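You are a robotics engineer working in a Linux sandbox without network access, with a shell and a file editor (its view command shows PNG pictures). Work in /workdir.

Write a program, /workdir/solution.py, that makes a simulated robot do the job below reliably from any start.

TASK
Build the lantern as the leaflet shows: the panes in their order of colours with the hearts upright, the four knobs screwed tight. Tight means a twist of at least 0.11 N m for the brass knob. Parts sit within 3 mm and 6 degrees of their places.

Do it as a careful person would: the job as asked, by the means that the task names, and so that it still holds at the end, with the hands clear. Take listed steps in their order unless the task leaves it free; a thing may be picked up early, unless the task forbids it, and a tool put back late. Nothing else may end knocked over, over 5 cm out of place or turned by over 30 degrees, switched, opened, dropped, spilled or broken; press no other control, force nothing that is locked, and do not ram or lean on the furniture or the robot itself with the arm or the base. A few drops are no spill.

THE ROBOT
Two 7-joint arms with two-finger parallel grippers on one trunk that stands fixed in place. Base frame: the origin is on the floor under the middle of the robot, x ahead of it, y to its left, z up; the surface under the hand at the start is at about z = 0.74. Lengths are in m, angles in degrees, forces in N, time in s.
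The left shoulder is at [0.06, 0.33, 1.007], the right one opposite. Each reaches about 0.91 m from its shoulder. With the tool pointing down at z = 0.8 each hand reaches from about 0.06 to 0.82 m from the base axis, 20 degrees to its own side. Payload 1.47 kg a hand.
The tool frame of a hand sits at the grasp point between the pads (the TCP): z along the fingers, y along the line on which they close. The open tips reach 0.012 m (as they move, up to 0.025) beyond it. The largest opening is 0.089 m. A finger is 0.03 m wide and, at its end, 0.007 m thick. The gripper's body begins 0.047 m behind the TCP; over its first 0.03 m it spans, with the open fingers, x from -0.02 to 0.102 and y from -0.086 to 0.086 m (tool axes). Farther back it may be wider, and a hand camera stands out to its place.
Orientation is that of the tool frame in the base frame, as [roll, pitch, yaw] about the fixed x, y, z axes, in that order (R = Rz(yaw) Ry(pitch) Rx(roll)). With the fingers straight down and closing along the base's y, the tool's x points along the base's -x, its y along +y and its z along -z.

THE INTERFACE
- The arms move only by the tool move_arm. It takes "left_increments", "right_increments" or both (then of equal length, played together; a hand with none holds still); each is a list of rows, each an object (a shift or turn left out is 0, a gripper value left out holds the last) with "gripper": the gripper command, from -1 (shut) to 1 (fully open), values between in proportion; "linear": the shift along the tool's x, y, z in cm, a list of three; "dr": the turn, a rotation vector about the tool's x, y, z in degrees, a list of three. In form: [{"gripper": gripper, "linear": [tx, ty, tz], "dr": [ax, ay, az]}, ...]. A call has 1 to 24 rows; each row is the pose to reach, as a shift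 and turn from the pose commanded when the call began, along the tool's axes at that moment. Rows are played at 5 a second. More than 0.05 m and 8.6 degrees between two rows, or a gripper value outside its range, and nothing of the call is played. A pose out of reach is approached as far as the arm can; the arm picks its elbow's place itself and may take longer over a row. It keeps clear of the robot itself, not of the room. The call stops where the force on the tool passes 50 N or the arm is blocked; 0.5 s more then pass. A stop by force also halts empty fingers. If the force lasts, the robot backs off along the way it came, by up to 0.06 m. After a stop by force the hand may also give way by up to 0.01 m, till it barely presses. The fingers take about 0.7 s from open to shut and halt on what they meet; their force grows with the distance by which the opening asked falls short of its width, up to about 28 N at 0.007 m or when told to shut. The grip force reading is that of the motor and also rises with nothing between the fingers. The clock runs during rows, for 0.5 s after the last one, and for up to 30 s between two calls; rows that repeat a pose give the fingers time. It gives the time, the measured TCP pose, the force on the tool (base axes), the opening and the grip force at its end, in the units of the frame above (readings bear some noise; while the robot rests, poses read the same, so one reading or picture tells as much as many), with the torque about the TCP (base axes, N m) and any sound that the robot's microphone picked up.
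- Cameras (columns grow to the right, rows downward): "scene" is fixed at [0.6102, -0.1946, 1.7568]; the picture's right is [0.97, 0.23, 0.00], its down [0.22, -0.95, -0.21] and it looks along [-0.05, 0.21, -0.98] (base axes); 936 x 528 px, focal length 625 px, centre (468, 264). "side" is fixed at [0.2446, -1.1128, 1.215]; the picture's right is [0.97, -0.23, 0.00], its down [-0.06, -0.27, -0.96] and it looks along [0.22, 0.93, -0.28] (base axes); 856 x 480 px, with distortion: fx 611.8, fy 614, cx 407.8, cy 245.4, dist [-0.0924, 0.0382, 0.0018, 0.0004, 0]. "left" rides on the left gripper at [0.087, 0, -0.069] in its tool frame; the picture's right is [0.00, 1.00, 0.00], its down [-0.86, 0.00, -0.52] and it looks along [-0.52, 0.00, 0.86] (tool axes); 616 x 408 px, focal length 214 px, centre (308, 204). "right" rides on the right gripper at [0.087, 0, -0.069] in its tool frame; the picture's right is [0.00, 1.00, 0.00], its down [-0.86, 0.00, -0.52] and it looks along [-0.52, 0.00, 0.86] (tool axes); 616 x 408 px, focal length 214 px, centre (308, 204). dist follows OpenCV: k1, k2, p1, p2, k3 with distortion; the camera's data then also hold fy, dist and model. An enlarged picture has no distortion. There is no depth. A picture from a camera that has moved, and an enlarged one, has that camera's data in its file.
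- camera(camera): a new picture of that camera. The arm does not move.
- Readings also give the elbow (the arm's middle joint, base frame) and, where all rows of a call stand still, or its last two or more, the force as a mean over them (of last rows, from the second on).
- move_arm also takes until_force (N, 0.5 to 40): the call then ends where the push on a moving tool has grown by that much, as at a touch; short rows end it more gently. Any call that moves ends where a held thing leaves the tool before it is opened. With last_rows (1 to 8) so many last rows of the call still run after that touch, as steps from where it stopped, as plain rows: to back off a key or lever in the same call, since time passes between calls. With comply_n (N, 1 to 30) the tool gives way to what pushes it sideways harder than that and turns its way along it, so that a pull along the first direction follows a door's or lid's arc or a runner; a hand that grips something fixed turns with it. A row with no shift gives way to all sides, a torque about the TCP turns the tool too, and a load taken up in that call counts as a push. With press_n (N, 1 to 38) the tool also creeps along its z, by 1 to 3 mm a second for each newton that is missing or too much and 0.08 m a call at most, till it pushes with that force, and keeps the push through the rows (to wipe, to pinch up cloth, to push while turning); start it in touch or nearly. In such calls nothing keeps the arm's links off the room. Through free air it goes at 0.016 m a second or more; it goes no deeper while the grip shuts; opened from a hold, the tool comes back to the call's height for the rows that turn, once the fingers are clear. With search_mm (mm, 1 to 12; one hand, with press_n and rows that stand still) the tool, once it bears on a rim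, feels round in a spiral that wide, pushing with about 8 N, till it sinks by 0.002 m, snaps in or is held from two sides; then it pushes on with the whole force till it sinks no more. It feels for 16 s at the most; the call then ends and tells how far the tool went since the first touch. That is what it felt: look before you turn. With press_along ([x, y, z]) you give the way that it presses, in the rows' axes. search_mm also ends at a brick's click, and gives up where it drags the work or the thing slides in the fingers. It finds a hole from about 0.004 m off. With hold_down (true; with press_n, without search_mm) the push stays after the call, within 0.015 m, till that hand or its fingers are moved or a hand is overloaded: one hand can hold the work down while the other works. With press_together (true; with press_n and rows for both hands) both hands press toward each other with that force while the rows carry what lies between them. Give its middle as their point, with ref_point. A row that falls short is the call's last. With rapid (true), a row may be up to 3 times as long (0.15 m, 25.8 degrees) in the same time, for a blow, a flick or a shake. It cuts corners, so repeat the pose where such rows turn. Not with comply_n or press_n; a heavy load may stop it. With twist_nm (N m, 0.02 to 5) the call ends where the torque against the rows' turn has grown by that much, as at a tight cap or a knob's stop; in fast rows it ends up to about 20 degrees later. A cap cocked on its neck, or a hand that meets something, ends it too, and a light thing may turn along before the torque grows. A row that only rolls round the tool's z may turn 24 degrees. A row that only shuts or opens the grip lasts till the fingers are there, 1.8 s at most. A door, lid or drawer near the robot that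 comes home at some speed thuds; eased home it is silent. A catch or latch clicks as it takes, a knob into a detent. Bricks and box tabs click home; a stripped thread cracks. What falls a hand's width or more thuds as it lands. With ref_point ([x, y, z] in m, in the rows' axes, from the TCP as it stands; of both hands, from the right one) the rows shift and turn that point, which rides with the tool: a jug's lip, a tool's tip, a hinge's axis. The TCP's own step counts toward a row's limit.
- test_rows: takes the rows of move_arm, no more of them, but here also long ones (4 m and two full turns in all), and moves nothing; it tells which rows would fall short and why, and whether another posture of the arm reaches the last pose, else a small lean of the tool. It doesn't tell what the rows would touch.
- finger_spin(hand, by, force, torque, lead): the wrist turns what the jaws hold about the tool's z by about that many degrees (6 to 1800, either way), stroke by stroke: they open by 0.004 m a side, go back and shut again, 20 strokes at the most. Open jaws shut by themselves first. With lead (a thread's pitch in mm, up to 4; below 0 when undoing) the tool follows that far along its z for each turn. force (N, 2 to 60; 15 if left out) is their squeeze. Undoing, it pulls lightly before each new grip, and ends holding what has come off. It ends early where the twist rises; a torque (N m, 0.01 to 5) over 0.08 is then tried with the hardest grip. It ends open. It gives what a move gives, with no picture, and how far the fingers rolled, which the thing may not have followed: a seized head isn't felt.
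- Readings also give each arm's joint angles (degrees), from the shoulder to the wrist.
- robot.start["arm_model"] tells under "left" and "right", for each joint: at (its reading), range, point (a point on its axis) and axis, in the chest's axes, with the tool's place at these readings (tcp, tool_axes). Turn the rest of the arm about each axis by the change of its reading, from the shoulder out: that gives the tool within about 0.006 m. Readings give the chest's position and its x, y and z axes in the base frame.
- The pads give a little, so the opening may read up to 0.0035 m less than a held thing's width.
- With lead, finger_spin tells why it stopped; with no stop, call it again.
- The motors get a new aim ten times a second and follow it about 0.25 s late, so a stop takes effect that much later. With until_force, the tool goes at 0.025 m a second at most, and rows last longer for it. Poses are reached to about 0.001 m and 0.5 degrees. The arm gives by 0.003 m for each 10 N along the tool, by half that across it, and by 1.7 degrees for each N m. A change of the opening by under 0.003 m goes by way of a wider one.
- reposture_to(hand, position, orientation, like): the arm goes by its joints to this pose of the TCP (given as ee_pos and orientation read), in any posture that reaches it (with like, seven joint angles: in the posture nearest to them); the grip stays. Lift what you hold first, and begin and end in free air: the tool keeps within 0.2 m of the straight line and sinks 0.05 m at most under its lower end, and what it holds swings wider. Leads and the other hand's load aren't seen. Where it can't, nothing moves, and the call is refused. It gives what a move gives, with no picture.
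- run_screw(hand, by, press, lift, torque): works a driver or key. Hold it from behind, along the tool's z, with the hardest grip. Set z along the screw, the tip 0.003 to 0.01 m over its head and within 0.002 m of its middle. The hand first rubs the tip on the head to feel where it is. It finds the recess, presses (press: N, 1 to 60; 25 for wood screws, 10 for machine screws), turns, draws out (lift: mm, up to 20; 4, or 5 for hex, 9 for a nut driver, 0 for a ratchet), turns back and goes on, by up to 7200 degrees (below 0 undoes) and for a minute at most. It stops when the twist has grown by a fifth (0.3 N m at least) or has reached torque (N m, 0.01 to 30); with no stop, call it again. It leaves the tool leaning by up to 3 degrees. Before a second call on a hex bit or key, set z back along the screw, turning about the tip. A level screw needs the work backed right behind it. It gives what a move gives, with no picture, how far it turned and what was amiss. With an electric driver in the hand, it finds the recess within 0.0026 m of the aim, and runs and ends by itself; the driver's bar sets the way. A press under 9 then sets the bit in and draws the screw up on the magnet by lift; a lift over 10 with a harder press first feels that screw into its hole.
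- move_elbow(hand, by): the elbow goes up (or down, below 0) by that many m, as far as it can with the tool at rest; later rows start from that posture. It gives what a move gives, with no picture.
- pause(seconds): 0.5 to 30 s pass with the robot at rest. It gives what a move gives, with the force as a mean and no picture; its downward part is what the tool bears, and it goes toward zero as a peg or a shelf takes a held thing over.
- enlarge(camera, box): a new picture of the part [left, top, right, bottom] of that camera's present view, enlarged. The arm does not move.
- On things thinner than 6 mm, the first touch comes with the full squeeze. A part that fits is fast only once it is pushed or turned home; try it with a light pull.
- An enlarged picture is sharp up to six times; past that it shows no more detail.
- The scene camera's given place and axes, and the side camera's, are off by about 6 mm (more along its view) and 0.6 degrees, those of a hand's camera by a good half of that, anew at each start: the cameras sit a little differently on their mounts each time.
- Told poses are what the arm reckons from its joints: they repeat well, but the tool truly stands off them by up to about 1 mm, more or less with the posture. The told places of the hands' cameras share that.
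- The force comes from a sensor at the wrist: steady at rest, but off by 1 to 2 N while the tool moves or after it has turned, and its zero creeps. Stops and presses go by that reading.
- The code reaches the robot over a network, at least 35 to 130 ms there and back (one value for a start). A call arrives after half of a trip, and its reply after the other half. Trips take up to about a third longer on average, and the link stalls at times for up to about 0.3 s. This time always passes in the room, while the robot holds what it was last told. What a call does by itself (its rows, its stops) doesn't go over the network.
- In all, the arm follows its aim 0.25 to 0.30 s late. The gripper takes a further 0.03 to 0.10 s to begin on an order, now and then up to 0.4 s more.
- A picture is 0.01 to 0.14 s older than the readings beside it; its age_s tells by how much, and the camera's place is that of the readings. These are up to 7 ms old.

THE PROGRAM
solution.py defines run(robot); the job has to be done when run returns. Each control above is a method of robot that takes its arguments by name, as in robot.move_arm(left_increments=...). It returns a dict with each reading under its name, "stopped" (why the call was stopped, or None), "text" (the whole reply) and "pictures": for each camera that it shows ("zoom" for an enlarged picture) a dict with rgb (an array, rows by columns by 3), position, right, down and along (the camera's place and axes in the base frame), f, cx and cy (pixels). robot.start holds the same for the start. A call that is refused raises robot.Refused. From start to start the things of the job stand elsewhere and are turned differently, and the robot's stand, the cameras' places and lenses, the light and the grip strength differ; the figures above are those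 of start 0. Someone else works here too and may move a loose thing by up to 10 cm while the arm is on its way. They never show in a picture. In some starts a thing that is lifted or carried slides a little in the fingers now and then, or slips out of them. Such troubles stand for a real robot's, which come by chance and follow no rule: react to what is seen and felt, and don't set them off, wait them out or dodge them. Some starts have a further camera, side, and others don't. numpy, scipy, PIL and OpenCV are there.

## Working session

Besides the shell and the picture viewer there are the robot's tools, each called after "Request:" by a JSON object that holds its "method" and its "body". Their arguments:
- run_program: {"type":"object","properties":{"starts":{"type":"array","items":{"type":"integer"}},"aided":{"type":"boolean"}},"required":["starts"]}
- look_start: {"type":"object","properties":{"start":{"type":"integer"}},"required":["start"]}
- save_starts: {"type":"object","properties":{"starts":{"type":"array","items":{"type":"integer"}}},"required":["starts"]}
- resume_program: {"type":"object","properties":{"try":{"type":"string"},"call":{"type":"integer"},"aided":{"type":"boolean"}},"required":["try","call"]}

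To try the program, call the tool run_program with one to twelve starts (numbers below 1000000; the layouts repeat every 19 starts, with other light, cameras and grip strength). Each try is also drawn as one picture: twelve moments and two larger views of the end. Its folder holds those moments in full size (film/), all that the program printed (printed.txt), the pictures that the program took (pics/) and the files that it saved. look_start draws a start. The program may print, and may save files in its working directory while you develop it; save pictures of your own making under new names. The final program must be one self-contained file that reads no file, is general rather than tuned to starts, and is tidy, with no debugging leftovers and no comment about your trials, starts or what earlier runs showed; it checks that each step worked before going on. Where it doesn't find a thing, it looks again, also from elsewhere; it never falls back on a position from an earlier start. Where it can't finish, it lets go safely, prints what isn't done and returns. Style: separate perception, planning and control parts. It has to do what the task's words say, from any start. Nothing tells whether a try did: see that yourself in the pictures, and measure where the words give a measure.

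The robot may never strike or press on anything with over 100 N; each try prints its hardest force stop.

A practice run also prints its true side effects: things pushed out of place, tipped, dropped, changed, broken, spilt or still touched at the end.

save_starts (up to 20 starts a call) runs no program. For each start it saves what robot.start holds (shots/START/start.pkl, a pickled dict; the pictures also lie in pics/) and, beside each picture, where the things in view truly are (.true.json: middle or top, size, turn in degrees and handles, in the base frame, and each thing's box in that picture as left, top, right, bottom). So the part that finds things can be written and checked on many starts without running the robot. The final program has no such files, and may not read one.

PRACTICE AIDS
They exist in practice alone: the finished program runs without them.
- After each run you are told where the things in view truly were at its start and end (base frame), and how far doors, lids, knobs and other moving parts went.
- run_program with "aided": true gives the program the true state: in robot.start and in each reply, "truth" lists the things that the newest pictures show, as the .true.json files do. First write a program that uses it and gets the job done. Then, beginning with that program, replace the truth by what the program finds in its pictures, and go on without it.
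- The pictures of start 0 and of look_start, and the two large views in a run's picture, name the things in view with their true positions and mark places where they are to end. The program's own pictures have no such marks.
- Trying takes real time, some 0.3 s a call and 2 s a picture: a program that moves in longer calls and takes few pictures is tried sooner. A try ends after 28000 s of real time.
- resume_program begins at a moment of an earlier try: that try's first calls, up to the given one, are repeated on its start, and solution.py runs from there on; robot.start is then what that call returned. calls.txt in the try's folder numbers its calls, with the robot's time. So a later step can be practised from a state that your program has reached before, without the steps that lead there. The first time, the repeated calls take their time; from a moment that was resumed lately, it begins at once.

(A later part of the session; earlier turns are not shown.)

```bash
        if enters(worker, moved(goal, (*hop, slot.entry)), min(4.5 * MM, 0.6 * slot.entry)):
            return seat(worker, goal)
    raise Trouble(f"the {slot.name} doesn't go in")


def slide_in(worker, goal, near, far):
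    """A pane into the grooves whose bottoms end at those two points, one lower corner after the other.

    Slanted in its own plane, the pane has to meet only one groove at a time, and has play along its width.
    """
    hand = worker.hand
    along = unit((near - far) * (1, 1, 0))
    across = np.cross((0, 0, 1), along)
    way = np.sign(goal[:3, 0] @ along)
    corner = np.array([way * PANE_WIDTH / 2, 0, 0])

    def tool_at(point, swing=0.0):
        """The slanted pane with its low corner at the point and its other end swung aside by that much."""
        level = upright(*point, bearing(way * along) - math.degrees(swing / PANE_WIDTH))
        return worker.tool_for(level @ rigid(turn=(0, way * PANE_SLANT, 0)) @ rigid(-corner))

    def tried(start, end, leading):
        worker.expect_free(hand.settle_at(start, apply(worker.load.in_tool, leading), 0.3 * MM))
        blocked = hand.feel_toward(end, TOUCH, 1.0 * MM)
        worker.check_load()
        if blocked:
            worker.expect_free(hand.go(start, step=GENTLE))
        return not blocked

    up, drop = np.array([0, 0, MM]), PANE_WIDTH * math.sin(math.radians(PANE_SLANT)) / MM
    for offset in SIDE_STEPS:
        mouth = near + offset * across - 2 * MM * along
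        if tried(tool_at(mouth + 2.5 * up), tool_at(mouth - 3.5 * up), corner):
            break
    else:
        raise Trouble("the pane's first corner doesn't find its groove")
    inside = mouth + along * ((far - mouth) @ along + PANE_WIDTH + 0.8 * MM)
    end = inside - (drop + 3.5) * up - 0.7 * MM * along
    for swing in SIDE_STEPS:
        if tried(tool_at(inside - (drop - 2) * up, swing), tool_at(end, swing), -corner):
            break
    else:
        raise Trouble("the pane's second corner doesn't find its groove")
    middle = (near + far) / 2 + (offset + swing / 2) * across - 20 * up
    level = upright(*middle, bearing(way * along) - math.degrees(swing / PANE_WIDTH))
    worker.expect_free(hand.go(worker.tool_for(level), step=4 * MM, until_force=8))
    seat(worker, goal)


def start_knob(worker, slot, goal):
    """Set the knob on its rod, give it a first turn and try it with a light pull."""
    hand, top = worker.hand, goal[2, 3] + slot.entry
    for hop in HOPS:
        start = worker.tool_for(moved(goal, (*hop, slot.entry + 2 * MM)))
        worker.expect_free(hand.settle_at(start))
        touched = hand.feel_toward(raised(start, -7.5 * MM), TOUCH, 1.2 * MM)
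        worker.check_load()
        if touched and worker.load_pose[2, 3] < top - 0.4 * KNOB_MOUTH:
            break
        worker.expect_free(hand.go(start, step=GENTLE))
    else:
        raise Trouble("the knob doesn't go onto its rod")
    resting_at = hand.pose[2, 3]
    hand.go(at_height(hand.aim, resting_at - 1.5 * MM), step=GENTLE)
    roll_on(hand, hand.roll + MOST_ROLL, ROW_ROLL, SEATING_TWIST)
    worker.check_load()
    turned = at_height(hand.aim, resting_at - THREAD_PITCH)
    hand.go(turned, step=GENTLE, rest=2)
    slack = hand.force[2]
    hand.go(raised(turned, 1.5 * MM), step=GENTLE, rest=2)
    pull = slack - hand.force[2]
    worker.expect_free(hand.go(turned, step=GENTLE))
    if pull < 1.5:
        raise Trouble("the knob's thread hasn't caught")


def roll_on(hand, angle, pace, twist):
    """Turn clockwise about the tool's axis, by that pace a row. Returns whether that twist ended the turn."""
    poses = [hand.aim @ rigid(turn=(0, 0, share * angle)) for share in eased(angle / pace)]
    return bool(hand.play(poses, twist_nm=twist))


def wind_back(hand, opening, sink):
    """Open, roll back as far as the wrist goes, follow the knob down by that much and take hold again."""
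    hand.grip(opening)
    position = hand.aim[:3, 3]
    back = tool_down(position, azimuth(hand.side, position) + MOST_ROLL)
    hand.go(back, raised(back, -sink))
    if abs(hand.grip(0.0) - KNOB_WIDTH) > 3 * MM:
        raise Lost("the fingers have lost the knob")


def screw_down(hand, opening):
    """Turn the held knob, stroke by stroke, till it meets the roof frame."""
    for _ in range(12):
        wind_back(hand, opening, 0.9 * THREAD_PITCH)
        if roll_on(hand, hand.roll + MOST_ROLL, ROW_ROLL, SEATING_TWIST):
            return
    raise Trouble("the knob turns without getting tight")


def tighten(hand, opening):
    pass
E
cat > src/60_job.py <<'E'
# ======================================================================================================================
# The job
# ======================================================================================================================

class Job:
    def __init__(self, robot):
        self.worker = Worker(robot)
        self.bench, self.steps = self.worker.bench, leaflet_steps()

    def missing(self, shape):
        return sum(slot.shape is shape and slot.name not in self.bench.built for slot in self.steps)

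    # Getting to know the table

    def get_ready(self):
        """Find the base, learn the cameras' mounts from it, and find everything else."""
        worker, bench = self.worker, self.bench
        worker.park()
        view = worker.scene.view()
        sighting = find_base_roughly(view, table_places(table_outline(view), 5 * MM), 5 * MM, 15 * MM)
        if not sighting:
            raise Trouble("the base was not found")
        bench.base = Thing(BASE, upright(*sighting.pose[:2, 3], TABLE_Z, wrap(yaw_of(sighting.pose), 90)))
        for side in reversed(SIDES):
            self.calibrate_hand(side)
        change, _ = calibrate([view], [sighting], SceneCamera.MOUNT_SPREADS, bench.base, 0.3 * MM)
        worker.scene.mount, view = worker.scene.mount @ change, view.remounted(change)
        bench.table = table_outline(view)
        bench.leaflet = find_leaflet(view, bench.table)
        self.take_stock(view)

    def calibrate_hand(self, side):
        worker, bench, camera = self.worker, self.bench, self.worker.cameras[side]
        views, sightings = [], []
        for roll in HANDEDNESS[side] * np.array([130, 10, -110]):
            middle = bench.base.pose[:3, 3]
            yaw = azimuth(side, middle) + roll
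            pose = tool_down((*(middle - 25 * MM * toward(yaw + 60))[:2], bench.skyline + 45 * MM), yaw)
            worker.travel(within_reach(side, pose, 15 * MM), side, WIDEST, rest=3)
            if camera.white is None:
                camera.white = camera.view().white
            doubt = 15 * MM if sightings else 40 * MM
            view = camera.view([bench.base], doubt)
            sighting = find_base_roughly(view, places_near(bench.base.pose, doubt, 3 * MM), 3 * MM, 5 * MM)
            if not sighting:
                raise Lost("the base is not where it was seen")
            sighting = turned_like(sighting, bench.base.pose)
            bench.base = Thing(BASE, upright(*sighting.pose[:2, 3], TABLE_Z, yaw_of(sighting.pose)))
            views.append(view)
            sightings.append(sighting)
        change, base = calibrate(views, sightings, HandCamera.MOUNT_SPREADS, bench.base, 10 * MM)
        if base.support < SURE:
            raise Trouble(f"the views of the {side} camera don't agree")
        camera.mount, bench.base = camera.mount @ change, base

    def take_stock(self, view):
        """Find all loose parts, and the holders under them, in a view of the whole table."""
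        bench = self.bench
        bench.loose = []

        def find(shape, step, count):
            places = table_places(bench.table, step, [thing for thing in (bench.leaflet, bench.base) if thing])
            return find_standing(view, shape, places, step, bench.things(but=bench.holders), count)[:count]

        def hold(holder):
            bench.holders = [thing for thing in bench.holders if thing.shape is not holder.shape] + [holder]

        if self.missing(ROOF):
            for roof in find(ROOF, 5 * MM, 1):
                bench.loose.append(roof)
                hold(Thing(REST, at_height(roof.pose, TABLE_Z)))
        stands = find(FULL_STAND, 4 * MM, 1) if self.missing(POST) == 4 else []
        if stands:
            hold(Thing(STAND, at_height(stands[0].pose, TABLE_Z)))
            bench.loose += [Thing(POST, stands[0].pose @ upright(*peg, POST.foot), stands[0].support)
                            for peg in rectangle(PEG_OFFSET, PEG_OFFSET)]
        for shape in (POST, *PANES.values(), KNOB, LIGHT)[len(stands):]:
            if self.missing(shape):
                bench.loose += find(shape, 3 * MM, self.missing(shape))
        panes = [thing for thing in bench.loose if thing.shape in PANES.values()]
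        if len(panes) == 4:
            hold(rack_under(panes))
        for thing in bench.loose:
            thing.pose = at_height(thing.pose, TABLE_Z + thing.shape.foot)

    def survey(self):
        self.worker.park()
        self.take_stock(self.worker.scene.view())

    def bring_base_near(self):
        """Slide the base by its ring to where both hands reach its rods."""
        worker, bench = self.worker, self.bench
        for _ in range(4):
            slide = plan_base_slide(bench)
            if np.allclose(slide.goal, bench.base.pose):
                return
            if not slide.in_the_way:
                break
            thing = slide.in_the_way[0]
            worker.put_aside(thing, ["left" if thing.shape is LIGHT else "right"], thing.middle, [slide.swept])
        transfer = plan_transfer(bench, bench.base, [bench.base.pose], 0.1, worker.readiness)
        if transfer is None:
            return
        over = within_reach(transfer.side, at_height(transfer.pick, bench.skyline + 25 * MM))
        worker.travel(over, transfer.side, transfer.grasp.opening)
        hold = inverse(bench.base.pose) @ transfer.pick
        worker.look_at_lantern()
        worker.expect_free(worker.hand.go(raised(bench.base.pose @ hold, 20 * MM), step=STEADY))
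        worker.close_on(bench.base.pose @ hold, transfer.grasp)
        worker.hand.go(slide.goal @ hold, step=5 * MM, until_force=8)
        bench.base = Thing(BASE, at_height(worker.hand.aim @ inverse(hold), TABLE_Z))
        worker.hand.grip(transfer.grasp.opening)
        worker.rise()
        worker.look_at_lantern()
        if apart(bench.base.pose, slide.goal) > 10 * MM:
            raise Trouble("the base didn't slide all the way")

    # The leaflet's steps

    def fetch(self, slot):
        """Pick up a part for the slot, moving it to a handier place first if need be. Returns the transfer."""
        worker, bench = self.worker, self.bench
        tilts = (0,) if slot.shape in (KNOB, LIGHT) else LEANS

        def plan(thing):
            return plan_transfer(bench, thing, [bench.place_of(slot)], slot.entry + SIGHTING_GAP, worker.readiness,
                                 tilts, None if slot.shape in (KNOB, LIGHT) else bench.base.pose[:3, 3])

        parts = [thing for thing in bench.loose if thing.shape is slot.shape]
        if not parts:
            raise Lost(f"no {slot.shape.name} is in sight")
        rated = [(transfer.cost, thing) for thing, transfer in zip(parts, map(plan, parts)) if transfer]
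        if rated:
            return worker.take(min(rated, key=lambda option: option[0])[1], plan)
        place = bench.place_of(slot)[:3, 3]
        sides = [side for side in ("right", "left") if reach_margin(side, tool_down(place + (0, 0, 0.06), 0)) > 5 * MM]
        thing = worker.put_aside(parts[0], sides[:1], parts[0].middle)
        if not plan(thing):
            raise Trouble(f"no hand can bring the {slot.name} to its place")
        return worker.take(thing, plan)

    def sight(self, slot, in_base):
        """Hold the load over its place and see both in one picture. Returns the view, the lantern and the load."""
        worker, bench = self.worker, self.bench
        goal = bench.base.pose @ in_base
        over = at_height(goal, max(goal[2, 3] + slot.entry + SIGHTING_GAP, TABLE_Z + ROD_TOP + 10 * MM))
        if slot.shape in PANES.values():
            over = moved(over, 14 * MM * over[:3, 1] * np.sign(over[:3, 1] @ (SHOULDERS[worker.side] - over[:3, 3])))
        worker.travel(within_reach(worker.side, worker.tool_for(over)), rest=3)
        view = worker.camera.view([*bench.lantern, Thing(slot.shape, worker.load_pose)], 5 * MM)
        held = worker.measure_load(view)
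        return view, worker.track_lantern(view, [held]), held

    def install(self, slot):
        worker, bench = self.worker, self.bench
        transfer = self.fetch(slot)
        place = transfer.place
        if slot.shape is KNOB:
            place = tool_down(place[:3, 3], azimuth(worker.side, place[:3, 3]) + MOST_ROLL)
        in_base = inverse(bench.base.pose) @ place @ inverse(transfer.grasp.pose)
        for tries_left in (2, 1, 0):
            view, lantern, held = self.sight(slot, in_base)
            goal = lantern[0].pose @ in_base
            try:
                if slot.shape is KNOB:
                    start_knob(worker, slot, goal)
                elif slot.shape in PANES.values():
                    slide_in(worker, goal, *find_grooves(view, lantern, goal, [held]))
                else:
                    thread_on(worker, slot, goal)
                break
            except Trouble:
                if not tries_left or not worker.load:
                    raise
        bench.built[slot.name] = Thing(slot.shape, bench.place_of(slot))
        if slot.shape is KNOB:
            screw_down(worker.hand, transfer.grasp.opening)
            tighten(worker.hand, transfer.grasp.opening)
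        worker.let_go()
        self.inspect(slot)

    def inspect(self, slot):
        """See that the part sits in its place."""
        view, lantern = self.worker.look_at_lantern()
        part = lantern[1 + list(self.bench.built).index(slot.name)]
        seen = fit([view], [part], resting(slot.shape, 2 * MM, 1.0), [thing for thing in lantern if thing is not part])[0]
        return inverse(part.pose) @ seen.pose, seen.support

    def persist(self, step, *arguments, tries=5):
        """Do a step, and after a trouble make the hand free, look around and do it again."""
        for tries_left in reversed(range(tries)):
            try:
                return step(*arguments)
            except Trouble as trouble:
                print(f"Trouble: {trouble}")
                if not tries_left:
                    raise
                if self.worker.load:
                    self.worker.set_down(self.worker.load.origin)
                if isinstance(trouble, Lost) and self.bench.table is not None:
                    self.survey()

    def build(self):
        for side, hand in self.worker.hands.items():
            hand.swing_to(parking_pose(side))
        self.persist(self.get_ready)
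        self.persist(self.bring_base_near)
        for slot in self.steps:
            if slot.name not in self.bench.built:
                self.persist(self.install, slot)
        self.worker.park()


def run(robot):
    job = Job(robot)
    try:
        job.build()
    except Trouble as trouble:
        print(f"Not done: {trouble}")
E
cat >> src/25_finding.py <<'E'


def find_grooves(view, lantern, pane_pose, others):
    """The upper ends of the bottoms of the two grooves for a pane at that pose, the one nearer the camera first."""
    ends = []
    for post in sorted((thing for thing in lantern if thing.shape is POST), key=lambda p: apart(p.pose, pane_pose))[:2]:
        top = raised(post.pose, POST_HEIGHT)
        rest = [thing for thing in [*lantern, *others] if thing is not post]
        seen = fit([view], [post], (0.6 * MM, 0.6 * MM, 0, 0.4, 0.4, 3), rest, top, 1.5 * MM)[0]
        bottoms = apply(seen.pose, [(6 * MM, 0, POST_HEIGHT), (0, 6 * MM, POST_HEIGHT)])
        ends.append(min(bottoms, key=lambda point: np.linalg.norm(point - pane_pose[:3, 3])))
    return sorted(ends, key=lambda point: np.linalg.norm(point - view.eye))
E
python3 - <<'E'
p='/workdir/src/35_planning.py'; s=open(p).read()
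s=s.replace("picks = options([thing.pose], 25 * MM)","picks = options([moved(thing.pose, turn=-lean_of(thing.pose), about=apply(thing.pose, grasp.pose[:3, 3] * (0, 0, 0.9)))],\n                        25 * MM)")
open(p,'w').write(s)
E
cat > dev/log.py <<'E'
import pickle, time, traceback, os
np.set_printoptions(precision=1,suppress=True,linewidth=200)
_LOG=open('log.txt','w'); _G={'n':0,'calls':0,'views':{}}
def L(*a):
    w=_G.get('w'); print('%4.0f #%d'%(w.link.readings['time'] if w else 0,_G['calls']),*a,file=_LOG,flush=True)
def P6(p): return '[%.1f %.1f %.1f|%.1f %.1f %.1f]'%(*(p[:3,3]*1000),*lean_of(p)[:2],yaw_of(p))
def D6(p): return '[%.2f %.2f %.2f|%.2f %.2f %.2f]'%(*(p[:3,3]*1000),*turn_of(p))
def TH(t): return 'None' if t is None else '%s %s %.2f'%(t.shape.name,P6(t.pose),t.support)
def hook(owner,name,after=None,before=None):
    f=owner[name] if isinstance(owner,dict) else getattr(owner,name)
    def g(*a,**k):
        if before: before(*a,**k)
        r=f(*a,**k)
        if after: after(r,*a,**k)
        return r
    owner.__setitem__(name,g) if isinstance(owner,dict) else setattr(owner,name,g)
def _call(r,link,control,**k):
    _G['calls']+=1
    if r.get('truth') and r.get('pictures'): _G['truth']=r['truth']
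    t=r.get('text','')
    for word in('thud','crack','click'):
        if word in t: L('SOUND',word)
    if r.get('stopped') and 'as much as was asked' not in r['stopped']: L('STOP',r['stopped'][:150])
def _view(v,cam,*a,**k):
    n=_G['n']=_G['n']+1; name='v%03d'%n; v.cache['name']=name
    cv2.imwrite(name+'.png',v.rgb[...,::-1]); w=_G['w']; h=getattr(cam,'hand',None)
    _G['views'][name]=dict(picture={k:v.picture[k] for k in('f','cx','cy')},pose=v.pose,white=v.white,tool=h and h.pose,opening=h and h.opening,side=h and h.side,truth=_G.get('truth'),
        things=[(t.shape.name,t.pose) for t in w.bench.things()],nl=len(w.bench.lantern),table=w.bench.table,load=w.load and (w.load.shape.name,w.load.in_tool))
    pickle.dump(_G['views'],open('views.pkl','wb'))
def _state(job,*a,**k):
    w,b=job.worker,job.bench; pk=lambda t:t and (t.shape.name,t.pose)
    pickle.dump(dict(side=w.side,aims={s:h.aim for s,h in w.hands.items()},cams={s:(c.mount,c.white,c.seat) for s,c in w.cameras.items()},scene=w.scene.mount,table=b.table,leaflet=pk(b.leaflet),base=pk(b.base),
        holders=[pk(t) for t in b.holders],loose=[pk(t) for t in b.loose],built={k:pk(t) for k,t in b.built.items()}),open('state%d.pkl'%_G['calls'],'wb'))
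    L('=====',*[getattr(x,'name',getattr(x,'__name__','')) for x in a])
VN=lambda v:v.cache.get('name')
hook(Worker,'__init__',lambda r,w,*a:_G.update(w=w))
hook(Link,'call',_call); hook(HandCamera,'view',_view); hook(SceneCamera,'view',_view); hook(Job,'persist',None,_state)
_ti=Trouble.__init__
Trouble.__init__=lambda s,*a:(_ti(s,*a),L('TROUBLE',*a))[0]
_g=globals()
hook(_g,'calibrate',lambda r,*a:L('calib',D6(r[0]),TH(r[1])))
hook(_g,'refind',lambda r,v,t,*a:L('refind',VN(v),TH(r),'' if r is None else (r.pose-t.pose)[:3,3]*1000))
hook(_g,'fit_lantern',lambda r,v,l,*a:L('lantern',VN(v),r and D6(inverse(l[0].pose)@r[0].pose),r and ' '.join('%.2f'%t.support for t in r)))
hook(_g,'fit_in_hand',lambda r,v,sh,tool,it,*a:L('inhand',VN(v),'d',(inverse(tool)@r.pose-it)[:3,3]*1000,turn_of(inverse(tool)@r.pose@inverse(it)),'%.2f'%r.support))
hook(_g,'find_grooves',lambda r,v,l,p,*a:L('grooves',*[apply(inverse(p),x)*1000 for x in r]))
hook(_g,'plan_base_slide',lambda r,b:L('slide',P6(r.goal),[t.shape.name for t in r.in_the_way]))
hook(_g,'roll_on',lambda r,h,a,*k:L('roll',r,'%.0f -> j7 %.0f z %.1f'%(a,h.roll,h.pose[2,3]*1000),'F',h.force,'tw',h.twist))
hook(Job,'take_stock',lambda r,j,*a:L('stock','; '.join('%s %.0f %.0f %.2f'%(t.shape.name[:5],*(t.pose[:2,3]*1000),t.support) for t in j.bench.loose)))
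hook(Hand,'feel_toward',lambda r,h,p,f,s:L('  feel',r,'off',(h.pose-p)[:3,3]*1000,'F',h.force,'w %.1f'%(h.opening*1000)))
hook(Hand,'settle_at',lambda r,h,p,pt=(0,0,0),*a:L('  settle',(apply(h.pose,pt)-apply(p,pt))*1000))
hook(Worker,'take',lambda r,w,t,*a:L('took',r.side,TH(t),'cost %.1f w %.1f j3 %.0f'%(r.cost,w.hand.opening*1000,w.hand.elbow_swing)))
hook(Job,'inspect',lambda r,*a:r and L('inspect',D6(r[0]),'%.2f'%r[1]))
_run=run
def run(robot):
    try: _run(robot)
    except Exception: L(traceback.format_exc()); print(traceback.format_exc()[-600:])
E
cat > dev/tight.py <<'E'
def tighten(hand,opening):
    if hand.roll<-60: wind_back(hand,opening,0)
    _G['k']=_G.get('k',0)+1
    hand.grip(opening); hand.go(hand.aim,rest=2); L('free tw',hand.twist,hand.force); hand.grip(0)
    hand.go(raised(hand.aim,-.004*(_G['k']%2)),rest=2); L('press',hand.force,hand.twist); r=[]
    for i in range(10):
        hand.go(hand.aim@rigid(turn=(0,0,3))); r.append(hand.twist)
    L('twists',r,hand.force); hand.go(raised(hand.aim,.004*(_G['k']%2)))
E
./build.sh dev/log.py dev/tight.py
```

```text
(no output)
```

Request:
{"method": "run_program", "body": {"starts": [17,13,3], "aided": true}}

```text
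start 17: the program ran to its end; ended at 537 s after 284 calls; force stops 0; side effects: ln blue is still touched; picture: runs/010_start17/film.png
truly, at the start (base frame, m): lantern base middle [0.511, -0.054, 0.806], turned -143.0 degrees; grooved post middle [0.553, 0.129, 0.802], turned -92.0 degrees; grooved post middle [0.551, 0.069, 0.802], turned -2.0 degrees; grooved post middle [0.613, 0.127, 0.802], turned -92.0 degrees; grooved post middle [0.611, 0.067, 0.802], turned 178.0 degrees; red pane middle [0.606, -0.197, 0.799], turned -82.0 degrees; yellow pane middle [0.517, -0.21, 0.799], turned -82.0 degrees; blue pane middle [0.651, -0.191, 0.799], turned -82.0 degrees; green pane middle [0.562, -0.204, 0.799], turned -82.0 degrees; battery tea light middle [0.44, 0.128, 0.759], turned -50.0 degrees; roof frame middle [0.517, 0.294, 0.764], turned -81.0 degrees; brass knob middle [0.678, -0.275, 0.753], turned 126.0 degrees; brass knob middle [0.491, -0.288, 0.753], turned 127.0 degrees; brass knob middle [0.449, -0.263, 0.753], turned -85.0 degrees; brass knob middle [0.474, -0.345, 0.753], turned 23.0 degrees; pane rack middle [0.584, -0.201, 0.754], turned -82.0 degrees
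truly, at the end (base frame, m): lantern base middle [0.512, -0.054, 0.806], turned -143.0 degrees; grooved post middle [0.502, -0.116, 0.808], turned 36.0 degrees; grooved post middle [0.449, -0.045, 0.808], turned -53.0 degrees; grooved post middle [0.522, 0.009, 0.808], turned -143.0 degrees; grooved post middle [0.575, -0.063, 0.808], turned 126.0 degrees; red pane middle [0.607, -0.197, 0.799], turned -81.0 degrees; yellow pane middle [0.517, -0.21, 0.799], turned -82.0 degrees; blue pane middle [0.537, -0.035, 0.933], turned -54.0 degrees; green pane middle [0.562, -0.204, 0.799], turned -82.0 degrees; battery tea light middle [0.513, -0.053, 0.777], turned -44.0 degrees; roof frame middle [0.517, 0.294, 0.764], turned -81.0 degrees; brass knob middle [0.678, -0.275, 0.753], turned 126.0 degrees; brass knob middle [0.491, -0.288, 0.753], turned 127.0 degrees; brass knob middle [0.449, -0.263, 0.753], turned -85.0 degrees; brass knob middle [0.474, -0.345, 0.753], turned 23.0 degrees; post stand middle [0.582, 0.098, 0.757], turned -92.0 degrees
Trouble: the lantern is not where it was seen
Trouble: the lantern is not where it was seen
Trouble: the lantern is not where it was seen
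Trouble: the lantern is not where it was seen
Trouble: the lantern is not where it was seen
Not done: the lantern is not where it was seen

start 13: the program ran to its end; ended at 181 s after 104 calls; force stops 0; side effects: none; picture: runs/010_start13/film.png
truly, at the start (base frame, m): lantern base middle [0.54, 0.044, 0.806], turned -15.0 degrees; grooved post middle [0.481, 0.25, 0.802], turned -101.0 degrees; grooved post middle [0.469, 0.192, 0.802], turned -11.0 degrees; grooved post middle [0.54, 0.239, 0.802], turned -101.0 degrees; grooved post middle [0.528, 0.18, 0.802], turned 169.0 degrees; red pane middle [0.596, -0.102, 0.799], turned -90.0 degrees; yellow pane middle [0.506, -0.102, 0.799], turned -90.0 degrees; blue pane middle [0.641, -0.103, 0.799], turned -90.0 degrees; green pane middle [0.551, -0.102, 0.799], turned -90.0 degrees; battery tea light middle [0.415, 0.008, 0.759], turned 174.0 degrees; roof frame middle [0.651, 0.388, 0.764], turned -69.0 degrees; brass knob middle [0.691, -0.236, 0.753], turned -62.0 degrees; brass knob middle [0.573, -0.249, 0.753], turned 75.0 degrees; brass knob middle [0.686, -0.182, 0.753], turned 62.0 degrees; brass knob middle [0.426, -0.185, 0.753], turned -127.0 degrees; post stand middle [0.504, 0.215, 0.757], turned -101.0 degrees
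truly, at the end (base frame, m): lantern base middle [0.54, 0.044, 0.806], turned -15.0 degrees; grooved post middle [0.481, 0.25, 0.802], turned -101.0 degrees; grooved post middle [0.469, 0.192, 0.802], turned -11.0 degrees; grooved post middle [0.54, 0.239, 0.802], turned -101.0 degrees; grooved post middle [0.528, 0.18, 0.802], turned 169.0 degrees; red pane middle [0.596, -0.102, 0.799], turned -90.0 degrees; yellow pane middle [0.506, -0.102, 0.799], turned -90.0 degrees; blue pane middle [0.641, -0.103, 0.799], turned -90.0 degrees; green pane middle [0.551, -0.102, 0.799], turned -90.0 degrees; battery tea light middle [0.415, 0.008, 0.759], turned 174.0 degrees; roof frame middle [0.651, 0.388, 0.764], turned -69.0 degrees; brass knob middle [0.691, -0.236, 0.753], turned -62.0 degrees; brass knob middle [0.573, -0.249, 0.753], turned 75.0 degrees; brass knob middle [0.686, -0.182, 0.753], turned 62.0 degrees; brass knob middle [0.426, -0.185, 0.753], turned -127.0 degrees; lantern leaflet middle [0.779, 0.081, 0.873], turned -90.0 degrees
Trouble: the views of the right camera don't agree
Trouble: the views of the right camera don't agree
Trouble: the views of the right camera don't agree
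Trouble: the views of the right camera don't agree
Trouble: the views of the right camera don't agree
Not done: the views of the right camera don't agree

start 3: the program ran to its end; ended at 761 s after 419 calls; force stops 0; side effects: ln roof is still touched; picture: runs/010_start3/film.png
truly, at the start (base frame, m): lantern base middle [0.595, 0.024, 0.806], turned -90.0 degrees; grooved post middle [0.553, 0.217, 0.802], turned -79.0 degrees; grooved post middle [0.565, 0.158, 0.802], turned 11.0 degrees; grooved post middle [0.612, 0.229, 0.802], turned -79.0 degrees; grooved post middle [0.624, 0.17, 0.802], turned -169.0 degrees; red pane middle [0.61, -0.142, 0.799], turned -93.0 degrees; yellow pane middle [0.52, -0.137, 0.799], turned -93.0 degrees; blue pane middle [0.655, -0.145, 0.799], turned -93.0 degrees; green pane middle [0.565, -0.14, 0.799], turned -93.0 degrees; battery tea light middle [0.458, 0.166, 0.759], turned 118.0 degrees; roof frame middle [0.54, 0.346, 0.764], turned -69.0 degrees; brass knob middle [0.637, -0.07, 0.753], turned 141.0 degrees; brass knob middle [0.468, -0.175, 0.753], turned -54.0 degrees; brass knob middle [0.47, -0.023, 0.753], turned 100.0 degrees; brass knob middle [0.617, -0.285, 0.753], turned 74.0 degrees; roof rest middle [0.54, 0.346, 0.75], turned -69.0 degrees
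truly, at the end (base frame, m): lantern base middle [0.572, 0.02, 0.806], turned -90.0 degrees; grooved post middle [0.526, -0.025, 0.808], turned 0.0 degrees; grooved post middle [0.527, 0.064, 0.808], turned -94.0 degrees; grooved post middle [0.617, 0.064, 0.808], turned -178.0 degrees; grooved post middle [0.617, -0.025, 0.808], turned 92.0 degrees; red pane middle [0.526, 0.019, 0.807], turned -90.0 degrees; yellow pane middle [0.572, -0.025, 0.807], turned 0.0 degrees; blue pane middle [0.617, 0.02, 0.807], turned -90.0 degrees; green pane middle [0.572, 0.064, 0.807], turned 1.0 degrees; battery tea light middle [0.572, 0.019, 0.777], turned 118.0 degrees; roof frame middle [0.572, 0.019, 0.899], turned -90.0 degrees; brass knob middle [0.637, -0.07, 0.753], turned 141.0 degrees; brass knob middle [0.468, -0.175, 0.753], turned -54.0 degrees; brass knob middle [0.47, -0.023, 0.753], turned 100.0 degrees; brass knob middle [0.617, -0.285, 0.753], turned 74.0 degrees; pane rack middle [0.588, -0.141, 0.754], turned -93.0 degrees
Trouble: the lantern is not where it was seen
Trouble: the lantern is not where it was seen
Trouble: the lantern is not where it was seen
Trouble: the lantern is not where it was seen
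Trouble: the lantern is not where it was seen
Not done: the lantern is not where it was seen
```

```bash
cd /workdir; ls; wc -l src/*.py dev/*.py; ls runs; cat build.sh
```

```text
build.sh
dev
mont.py
pics
runs
shots
solution.py
src
start0
v
   116 src/00_head.py
   192 src/10_models.py
   345 src/20_perception.py
   175 src/25_finding.py
    62 src/27_cameras.py
    58 src/30_arm.py
   234 src/35_planning.py
   160 src/40_control.py
   230 src/50_skills.py
   138 src/55_fitting.py
   219 src/60_job.py
    25 dev/a1.py
    24 dev/a2.py
    42 dev/alib.py
    34 dev/common.py
    51 dev/e1.py
    35 dev/e2.py
    32 dev/e3.py
    26 dev/e4.py
    90 dev/geo.py
    50 dev/geo2.py
    14 dev/geo3.py
    68 dev/lib0.py
    56 dev/log.py
     8 dev/tight.py
  2484 total
002_start1
003_start0
004_start0
005_start0
006_start11
006_start13
006_start18
006_start24
006_start3
006_start31
006_start35
006_start8
007_start10
007_start13
007_start17
008_start17
009_start13
010_start13
010_start17
010_start3
#!/bin/bash
cd /workdir
python3 - "$@" <<'P'
import sys,glob
parts=[open(f).read().strip('\n') for f in sorted(glob.glob('src/*.py'))+sys.argv[1:]]
open('solution.py','w').write('\n\n\n'.join(parts)+'\n')
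P
python3 -m py_compile solution.py; rm -rf __pycache__
```

```bash
cd /workdir; cat src/00_head.py src/10_models.py
```

```text
"""Build the lantern as its leaflet shows.

The steps: posts on the rods, tea light into the ring, the panes (blue, green, yellow, red), the roof frame, the
four knobs. The file has these parts: geometry, models of the parts, perception, planning, control and the job.
Lengths are in metres and angles in degrees; a pose is a 4 x 4 matrix in the robot's base frame.
"""
import itertools
import math
from collections import namedtuple
from functools import cached_property

import cv2
import numpy as np
from scipy.optimize import least_squares
from scipy.spatial.transform import Rotation

MM = 0.001
TABLE_Z = 0.74
SIDES = ("left", "right")


class Trouble(Exception):
    """A step has not worked."""


# ======================================================================================================================
# Geometry
# ======================================================================================================================

def wrap(angle, period=360.0):
    return (angle + period / 2) % period - period / 2


def unit(vectors):
    return vectors / np.maximum(np.linalg.norm(vectors, axis=-1, keepdims=True), 1e-12)


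def rigid(shift=(0, 0, 0), turn=(0, 0, 0)):
    """The pose with that position and that rotation vector."""
    pose = np.eye(4)
    pose[:3, :3] = cv2.Rodrigues(np.radians(np.asarray(turn, float)))[0]
    pose[:3, 3] = shift
    return pose


def upright(x, y, z, yaw=0.0):
    return rigid((x, y, z), (0, 0, yaw))


def tool_down(position, yaw):
    """A tool pose with the fingers straight down and the camera's side toward yaw."""
    return upright(*position, yaw) @ np.diag([1.0, -1.0, -1.0, 1.0])


def inverse(pose):
    return np.linalg.inv(pose)


def apply(pose, points):
    return np.asarray(points, float) @ pose[:3, :3].T + pose[:3, 3]


def moved(pose, shift=(0, 0, 0), turn=(0, 0, 0), about=None):
    """The pose turned about a point (its own origin if none is given) and shifted, along the outer frame's axes."""
    about = pose[:3, 3] if about is None else np.asarray(about, float)
    return rigid(about + shift, turn) @ rigid(-about) @ pose


def raised(pose, by):
    return moved(pose, (0, 0, by))


def at_height(pose, z):
    return raised(pose, z - pose[2, 3])


def turn_of(pose):
    return Rotation.from_matrix(pose[:3, :3]).as_rotvec(degrees=True)


def bearing(vector):
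    return math.degrees(math.atan2(vector[1], vector[0]))


def toward(yaw):
    return np.array([math.cos(math.radians(yaw)), math.sin(math.radians(yaw)), 0.0])


def lean_of(pose):
    """The level rotation vector by which the pose's z axis is off the vertical (upward or downward)."""
    axis = pose[:3, 2] * (1 if pose[2, 2] >= 0 else -1)
    hinge = np.array([-axis[1], axis[0], 0.0])
    return unit(hinge) * math.degrees(math.atan2(np.linalg.norm(hinge), axis[2]))


def tilt_of(pose):
    return math.degrees(math.acos(np.clip(pose[2, 2], -1, 1)))


def yaw_of(pose):
    return bearing(moved(pose, turn=-lean_of(pose))[:3, 0])


def apart(first, second):
    """The level distance between two poses."""
    return float(np.linalg.norm(first[:2, 3] - second[:2, 3]))


def hull_of(points):
    return cv2.convexHull(np.asarray(points, np.float32).reshape(-1, 2))[:, 0]


def depth_inside(outline, points):
    """How far the points lie inside a convex outline."""
    sides, offsets = unit(np.roll(outline, -1, 0) - outline), np.asarray(points)[..., None, :2] - outline
    return (sides[:, 0] * offsets[..., 1] - sides[:, 1] * offsets[..., 0]).min(-1)
# ======================================================================================================================
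# Models of the parts and of the gripper
# ======================================================================================================================

BASE_HALF, BASE_FLOOR, RING_RADIUS, RING_TOP = 61 * MM, 18 * MM, 24 * MM, 23.5 * MM
ROD_OFFSET, ROD_TOP = 45 * MM, 133 * MM
POST_WIDTH, POST_HEIGHT = 20 * MM, 100 * MM
PANE_WIDTH, PANE_THICKNESS, PANE_HEIGHT = 77 * MM, 5 * MM, 99 * MM
ROOF_WINDOW, ROOF_THICKNESS = 30 * MM, 8 * MM
KNOB_WIDTH, KNOB_HEIGHT = 22 * MM, 26 * MM
LIGHT_WIDTH = 37.5 * MM
LEAFLET_SLOPE = 59
PEG_OFFSET = 30 * MM


def rectangle(half_x, half_y):
    return [(half_x, half_y), (-half_x, half_y), (-half_x, -half_y), (half_x, -half_y)]


def circle(centre, radius, corners):
    angles = np.arange(corners) * 2 * math.pi / corners
    return np.asarray(centre) + radius * np.column_stack([np.cos(angles), np.sin(angles)])


def box_corners(low, high):
    return np.array(list(itertools.product(*zip(low, high))), float)


class Shape:
    """What a thing looks like, in its own frame with z up from its foot. The builders take millimetres.

    edges: straight edges and chords of rims; rounds: convex turned pieces, whose outline depends on the view;
    blocks: boxes that make up its square pieces; core: points inside it that show its colour, the tint.
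    """

    def __init__(self, name, tint, symmetry, foot=0.0):
        self.name, self.tint, self.symmetry, self.foot = name, tint, symmetry, foot * MM
        self.edges, self.rounds, self.blocks, self.core = [], [], [], np.zeros((0, 3))

    def rim(self, corners, *heights):
        for z in heights:
            points = [np.array([x, y, z]) * MM for x, y in corners]
            self.edges += zip(points, points[1:] + points[:1])
        return self

    def prism(self, corners, low, high):
        self.edges += [(np.array([x, y, low]) * MM, np.array([x, y, high]) * MM) for x, y in corners]
        return self.rim(corners, low, high)

    def block(self, low, high):
        self.blocks.append((np.array(low) * MM, np.array(high) * MM))
        return self

    def frame(self, outer, inner, low, high):
        for near, far in ((-outer, -inner), (inner, outer)):
            self.block((near, -outer, low), (far, outer, high)).block((-outer, near, low), (outer, far, high))
        return self

    def turned(self, profile, centre=(0, 0), tinted=True):
        rings = [np.column_stack([circle(centre, radius, 48), np.full(48, z)]) for radius, z in profile]
        self.rounds.append((np.vstack(rings) * MM, tinted))
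        return self

    def filled(self, places, heights):
        self.core = np.vstack([self.core, np.array([(x, y, z) for x, y in places for z in heights]) * MM])
        return self

    @cached_property
    def bulk(self):
        """Boxes that hold all of it."""
        return self.blocks + [(points.min(0), points.max(0)) for points, _ in self.rounds]

    @cached_property
    def corners(self):
        lows, highs = zip(*self.bulk)
        return box_corners(np.min(lows, 0), np.max(highs, 0))


def base_shape():
    shape = Shape("base", "wood", 90).prism(rectangle(61, 61), 3, 21).rim(rectangle(56, 56), 21)
    shape.block((-61, -61, 2), (61, 61, 18)).frame(61, 56, 2, 21)
    shape.rim(circle((0, 0), 24, 48), 23.5).rim(circle((0, 0), 20, 48), 23.5)
    for rod in rectangle(45, 45):
        shape.turned([(2.2, 18), (2.2, 125), (2.4, 131.8), (1.6, 133)], rod, tinted=False)
    return shape.filled([*circle((0, 0), 8, 12), *circle((0, 0), 36, 12), *circle((0, 0), 53, 12)], [18])


def post_shape():
    """The grooves face +x and +y."""
    section = [(10, 10), (3, 10), (3, 6), (-3, 6), (-3, 10), (-10, 10), (-10, -10), (10, -10), (10, -3), (6, -3),
               (6, 3), (10, 3)]
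    shape = Shape("post", "wood", 360, foot=12).prism(section, 0, 100).rim(circle((0, 0), 3, 16), 0, 100)
    for low, high in (((-10, -10), (6, 6)), ((-10, -10), (10, -3)), ((-10, -10), (-3, 10)), ((3, 3), (10, 10))):
        shape.block((*low, 0), (*high, 100))
    return shape.filled(rectangle(6.5, 6.5), range(20, 101, 20))


def notches_shape():
    """Only the mouths of a post's grooves in its top, which tell how it is turned."""
    shape = post_shape()
    shape.edges = [(np.array([*first, 100]) * MM, np.array([*second, 100]) * MM)
                   for notch in ([(3, 10), (3, 6), (-3, 6), (-3, 10)], [(10, 3), (6, 3), (6, -3), (10, -3)])
                   for first, second in zip(notch, notch[1:])]
    return shape


def full_stand_shape():
    """The four posts on their stand."""
    shape = Shape("posts", "wood", 90)
    for x, y in rectangle(30, 30):
        shape.prism([(x + dx, y + dy) for dx, dy in rectangle(10, 10)], 12, 112)
        shape.block((x - 10, y - 10, 12), (x + 10, y + 10, 112)).filled([(x, y)], [40, 75, 110])
    return shape


def pane_shape(colour):
    shape = Shape(f"{colour} pane", colour, 180, foot=10).prism(rectangle(38.5, 2.5), 0, 99)
    return shape.block((-38.5, -2.5, 0), (38.5, 2.5, 99)).filled([(x, 0) for x in range(-33, 34, 6)], [85, 92, 98])


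def roof_shape():
    shape = Shape("roof frame", "wood", 90, foot=20).frame(61, 30, 0, 8)
    shape.prism(rectangle(61, 61), 0, 8).prism(rectangle(30, 30), 0, 8)
    for hole in rectangle(45, 45):
        shape.rim(circle(hole, 3.25, 12), 8)
    return shape.filled([*circle((0, 0), 50, 12), *rectangle(55, 55), *rectangle(36, 36)], [8])


def knob_shape():
    shape = Shape("knob", "brass", 0).turned([(9, 0), (9, 9)]).turned([(9, 9), (11, 11), (11, 20), (8, 24.3), (4, 26)])
    return shape.filled(circle((0, 0), 7, 8), [12, 20])


def light_shape():
    shape = Shape("tea light", "white", 0).turned([(19, 0), (19, 18), (18, 19.5)])
    shape.turned([(3, 20), (4.5, 26), (1, 38)], tinted=False)
    return shape.filled(circle((0, 0), 14, 16), [19])


def leaflet_shape():
    """The sheet with its ruled panels; x runs up the sheet from the middle of its lower edge."""
    shape = Shape("leaflet", "white", 360, foot=5).block((-2, -211, -60), (298, 211, 0))
    for low, high, right, left in ((-2, 298, -211, 211), (5, 266.5, -201.5, 201.5), (92, 179.5, -201.5, 201.5),
                                   (92, 266.5, -101, 101), (5, 92, -51.5, 101), (9, 78, -161, -92)):
        shape.rim([(low, right), (high, right), (high, left), (low, left)], 0)
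    return shape.filled(list(itertools.product((20, 110, 195), (-190, -80, -10, 90, 190))), [0])


BASE, POST, ROOF, KNOB, LIGHT = base_shape(), post_shape(), roof_shape(), knob_shape(), light_shape()
NOTCHES, FULL_STAND, LEAFLET = notches_shape(), full_stand_shape(), leaflet_shape()
PANES = {colour: pane_shape(colour) for colour in ("blue", "green", "yellow", "red")}
STAND = Shape("post stand", None, 90).block((-50, -50, 0), (50, 50, 12)).block((-33, -33, 12), (33, 33, 34))
RACK = Shape("pane rack", None, 180).block((-30, -85, 0), (30, 85, 28))
REST = Shape("roof rest", None, 90).block((-50, -50, 0), (50, 50, 20))


def tip_reach(opening):
    """How far the fingertips stand beyond the TCP: the fingers swing on links 55 mm long."""
    return math.sqrt(0.055 ** 2 - (opening / 2 - 0.009) ** 2) - 0.030


def gripper_shape(opening):
    """The gripper in the tool frame: fingers, their links, the body, the wrist and the box on its back."""
    shape = Shape("gripper", None, 360)
    tip, inner = tip_reach(opening) / MM, opening / 2 / MM
    for half_x, near, far, low, high in ((15, inner, inner + 7, tip - 11, tip), (16, inner, inner + 15, tip - 40, tip - 10),
                                         (16, inner, inner + 22, tip - 55, tip - 36), (9, inner, inner + 52, -85, tip - 46)):
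        shape.block((-half_x, near, low), (half_x, far, high)).block((-half_x, -far, low), (half_x, -near, high))
    shape.block((-28, -53, -80), (28, 53, -46)).block((-34, -53, -115), (34, 53, -80))
    shape.block((-39, -53, -170), (39, 53, -115)).block((-50, -53, -290), (50, 53, -170))
    return shape.block((-62, -18, -128), (-30, 18, -84))


HAND_CAMERA = Shape("hand camera", None, 360).block((70, -17, -110), (115, 17, -66)).block((30, -8, -135), (75, 8, -95))


class Thing:
    """A shape at a pose, with how well the pictures bear that out (0 to 1)."""

    def __init__(self, shape, pose, support=0.0):
        self.shape, self.pose, self.support = shape, pose, support

    @property
    def corners(self):
        return apply(self.pose, self.shape.corners)

    @property
    def middle(self):
        return self.corners.mean(0)

    def carried(self, motion):
        return Thing(self.shape, motion @ self.pose, self.support)
```

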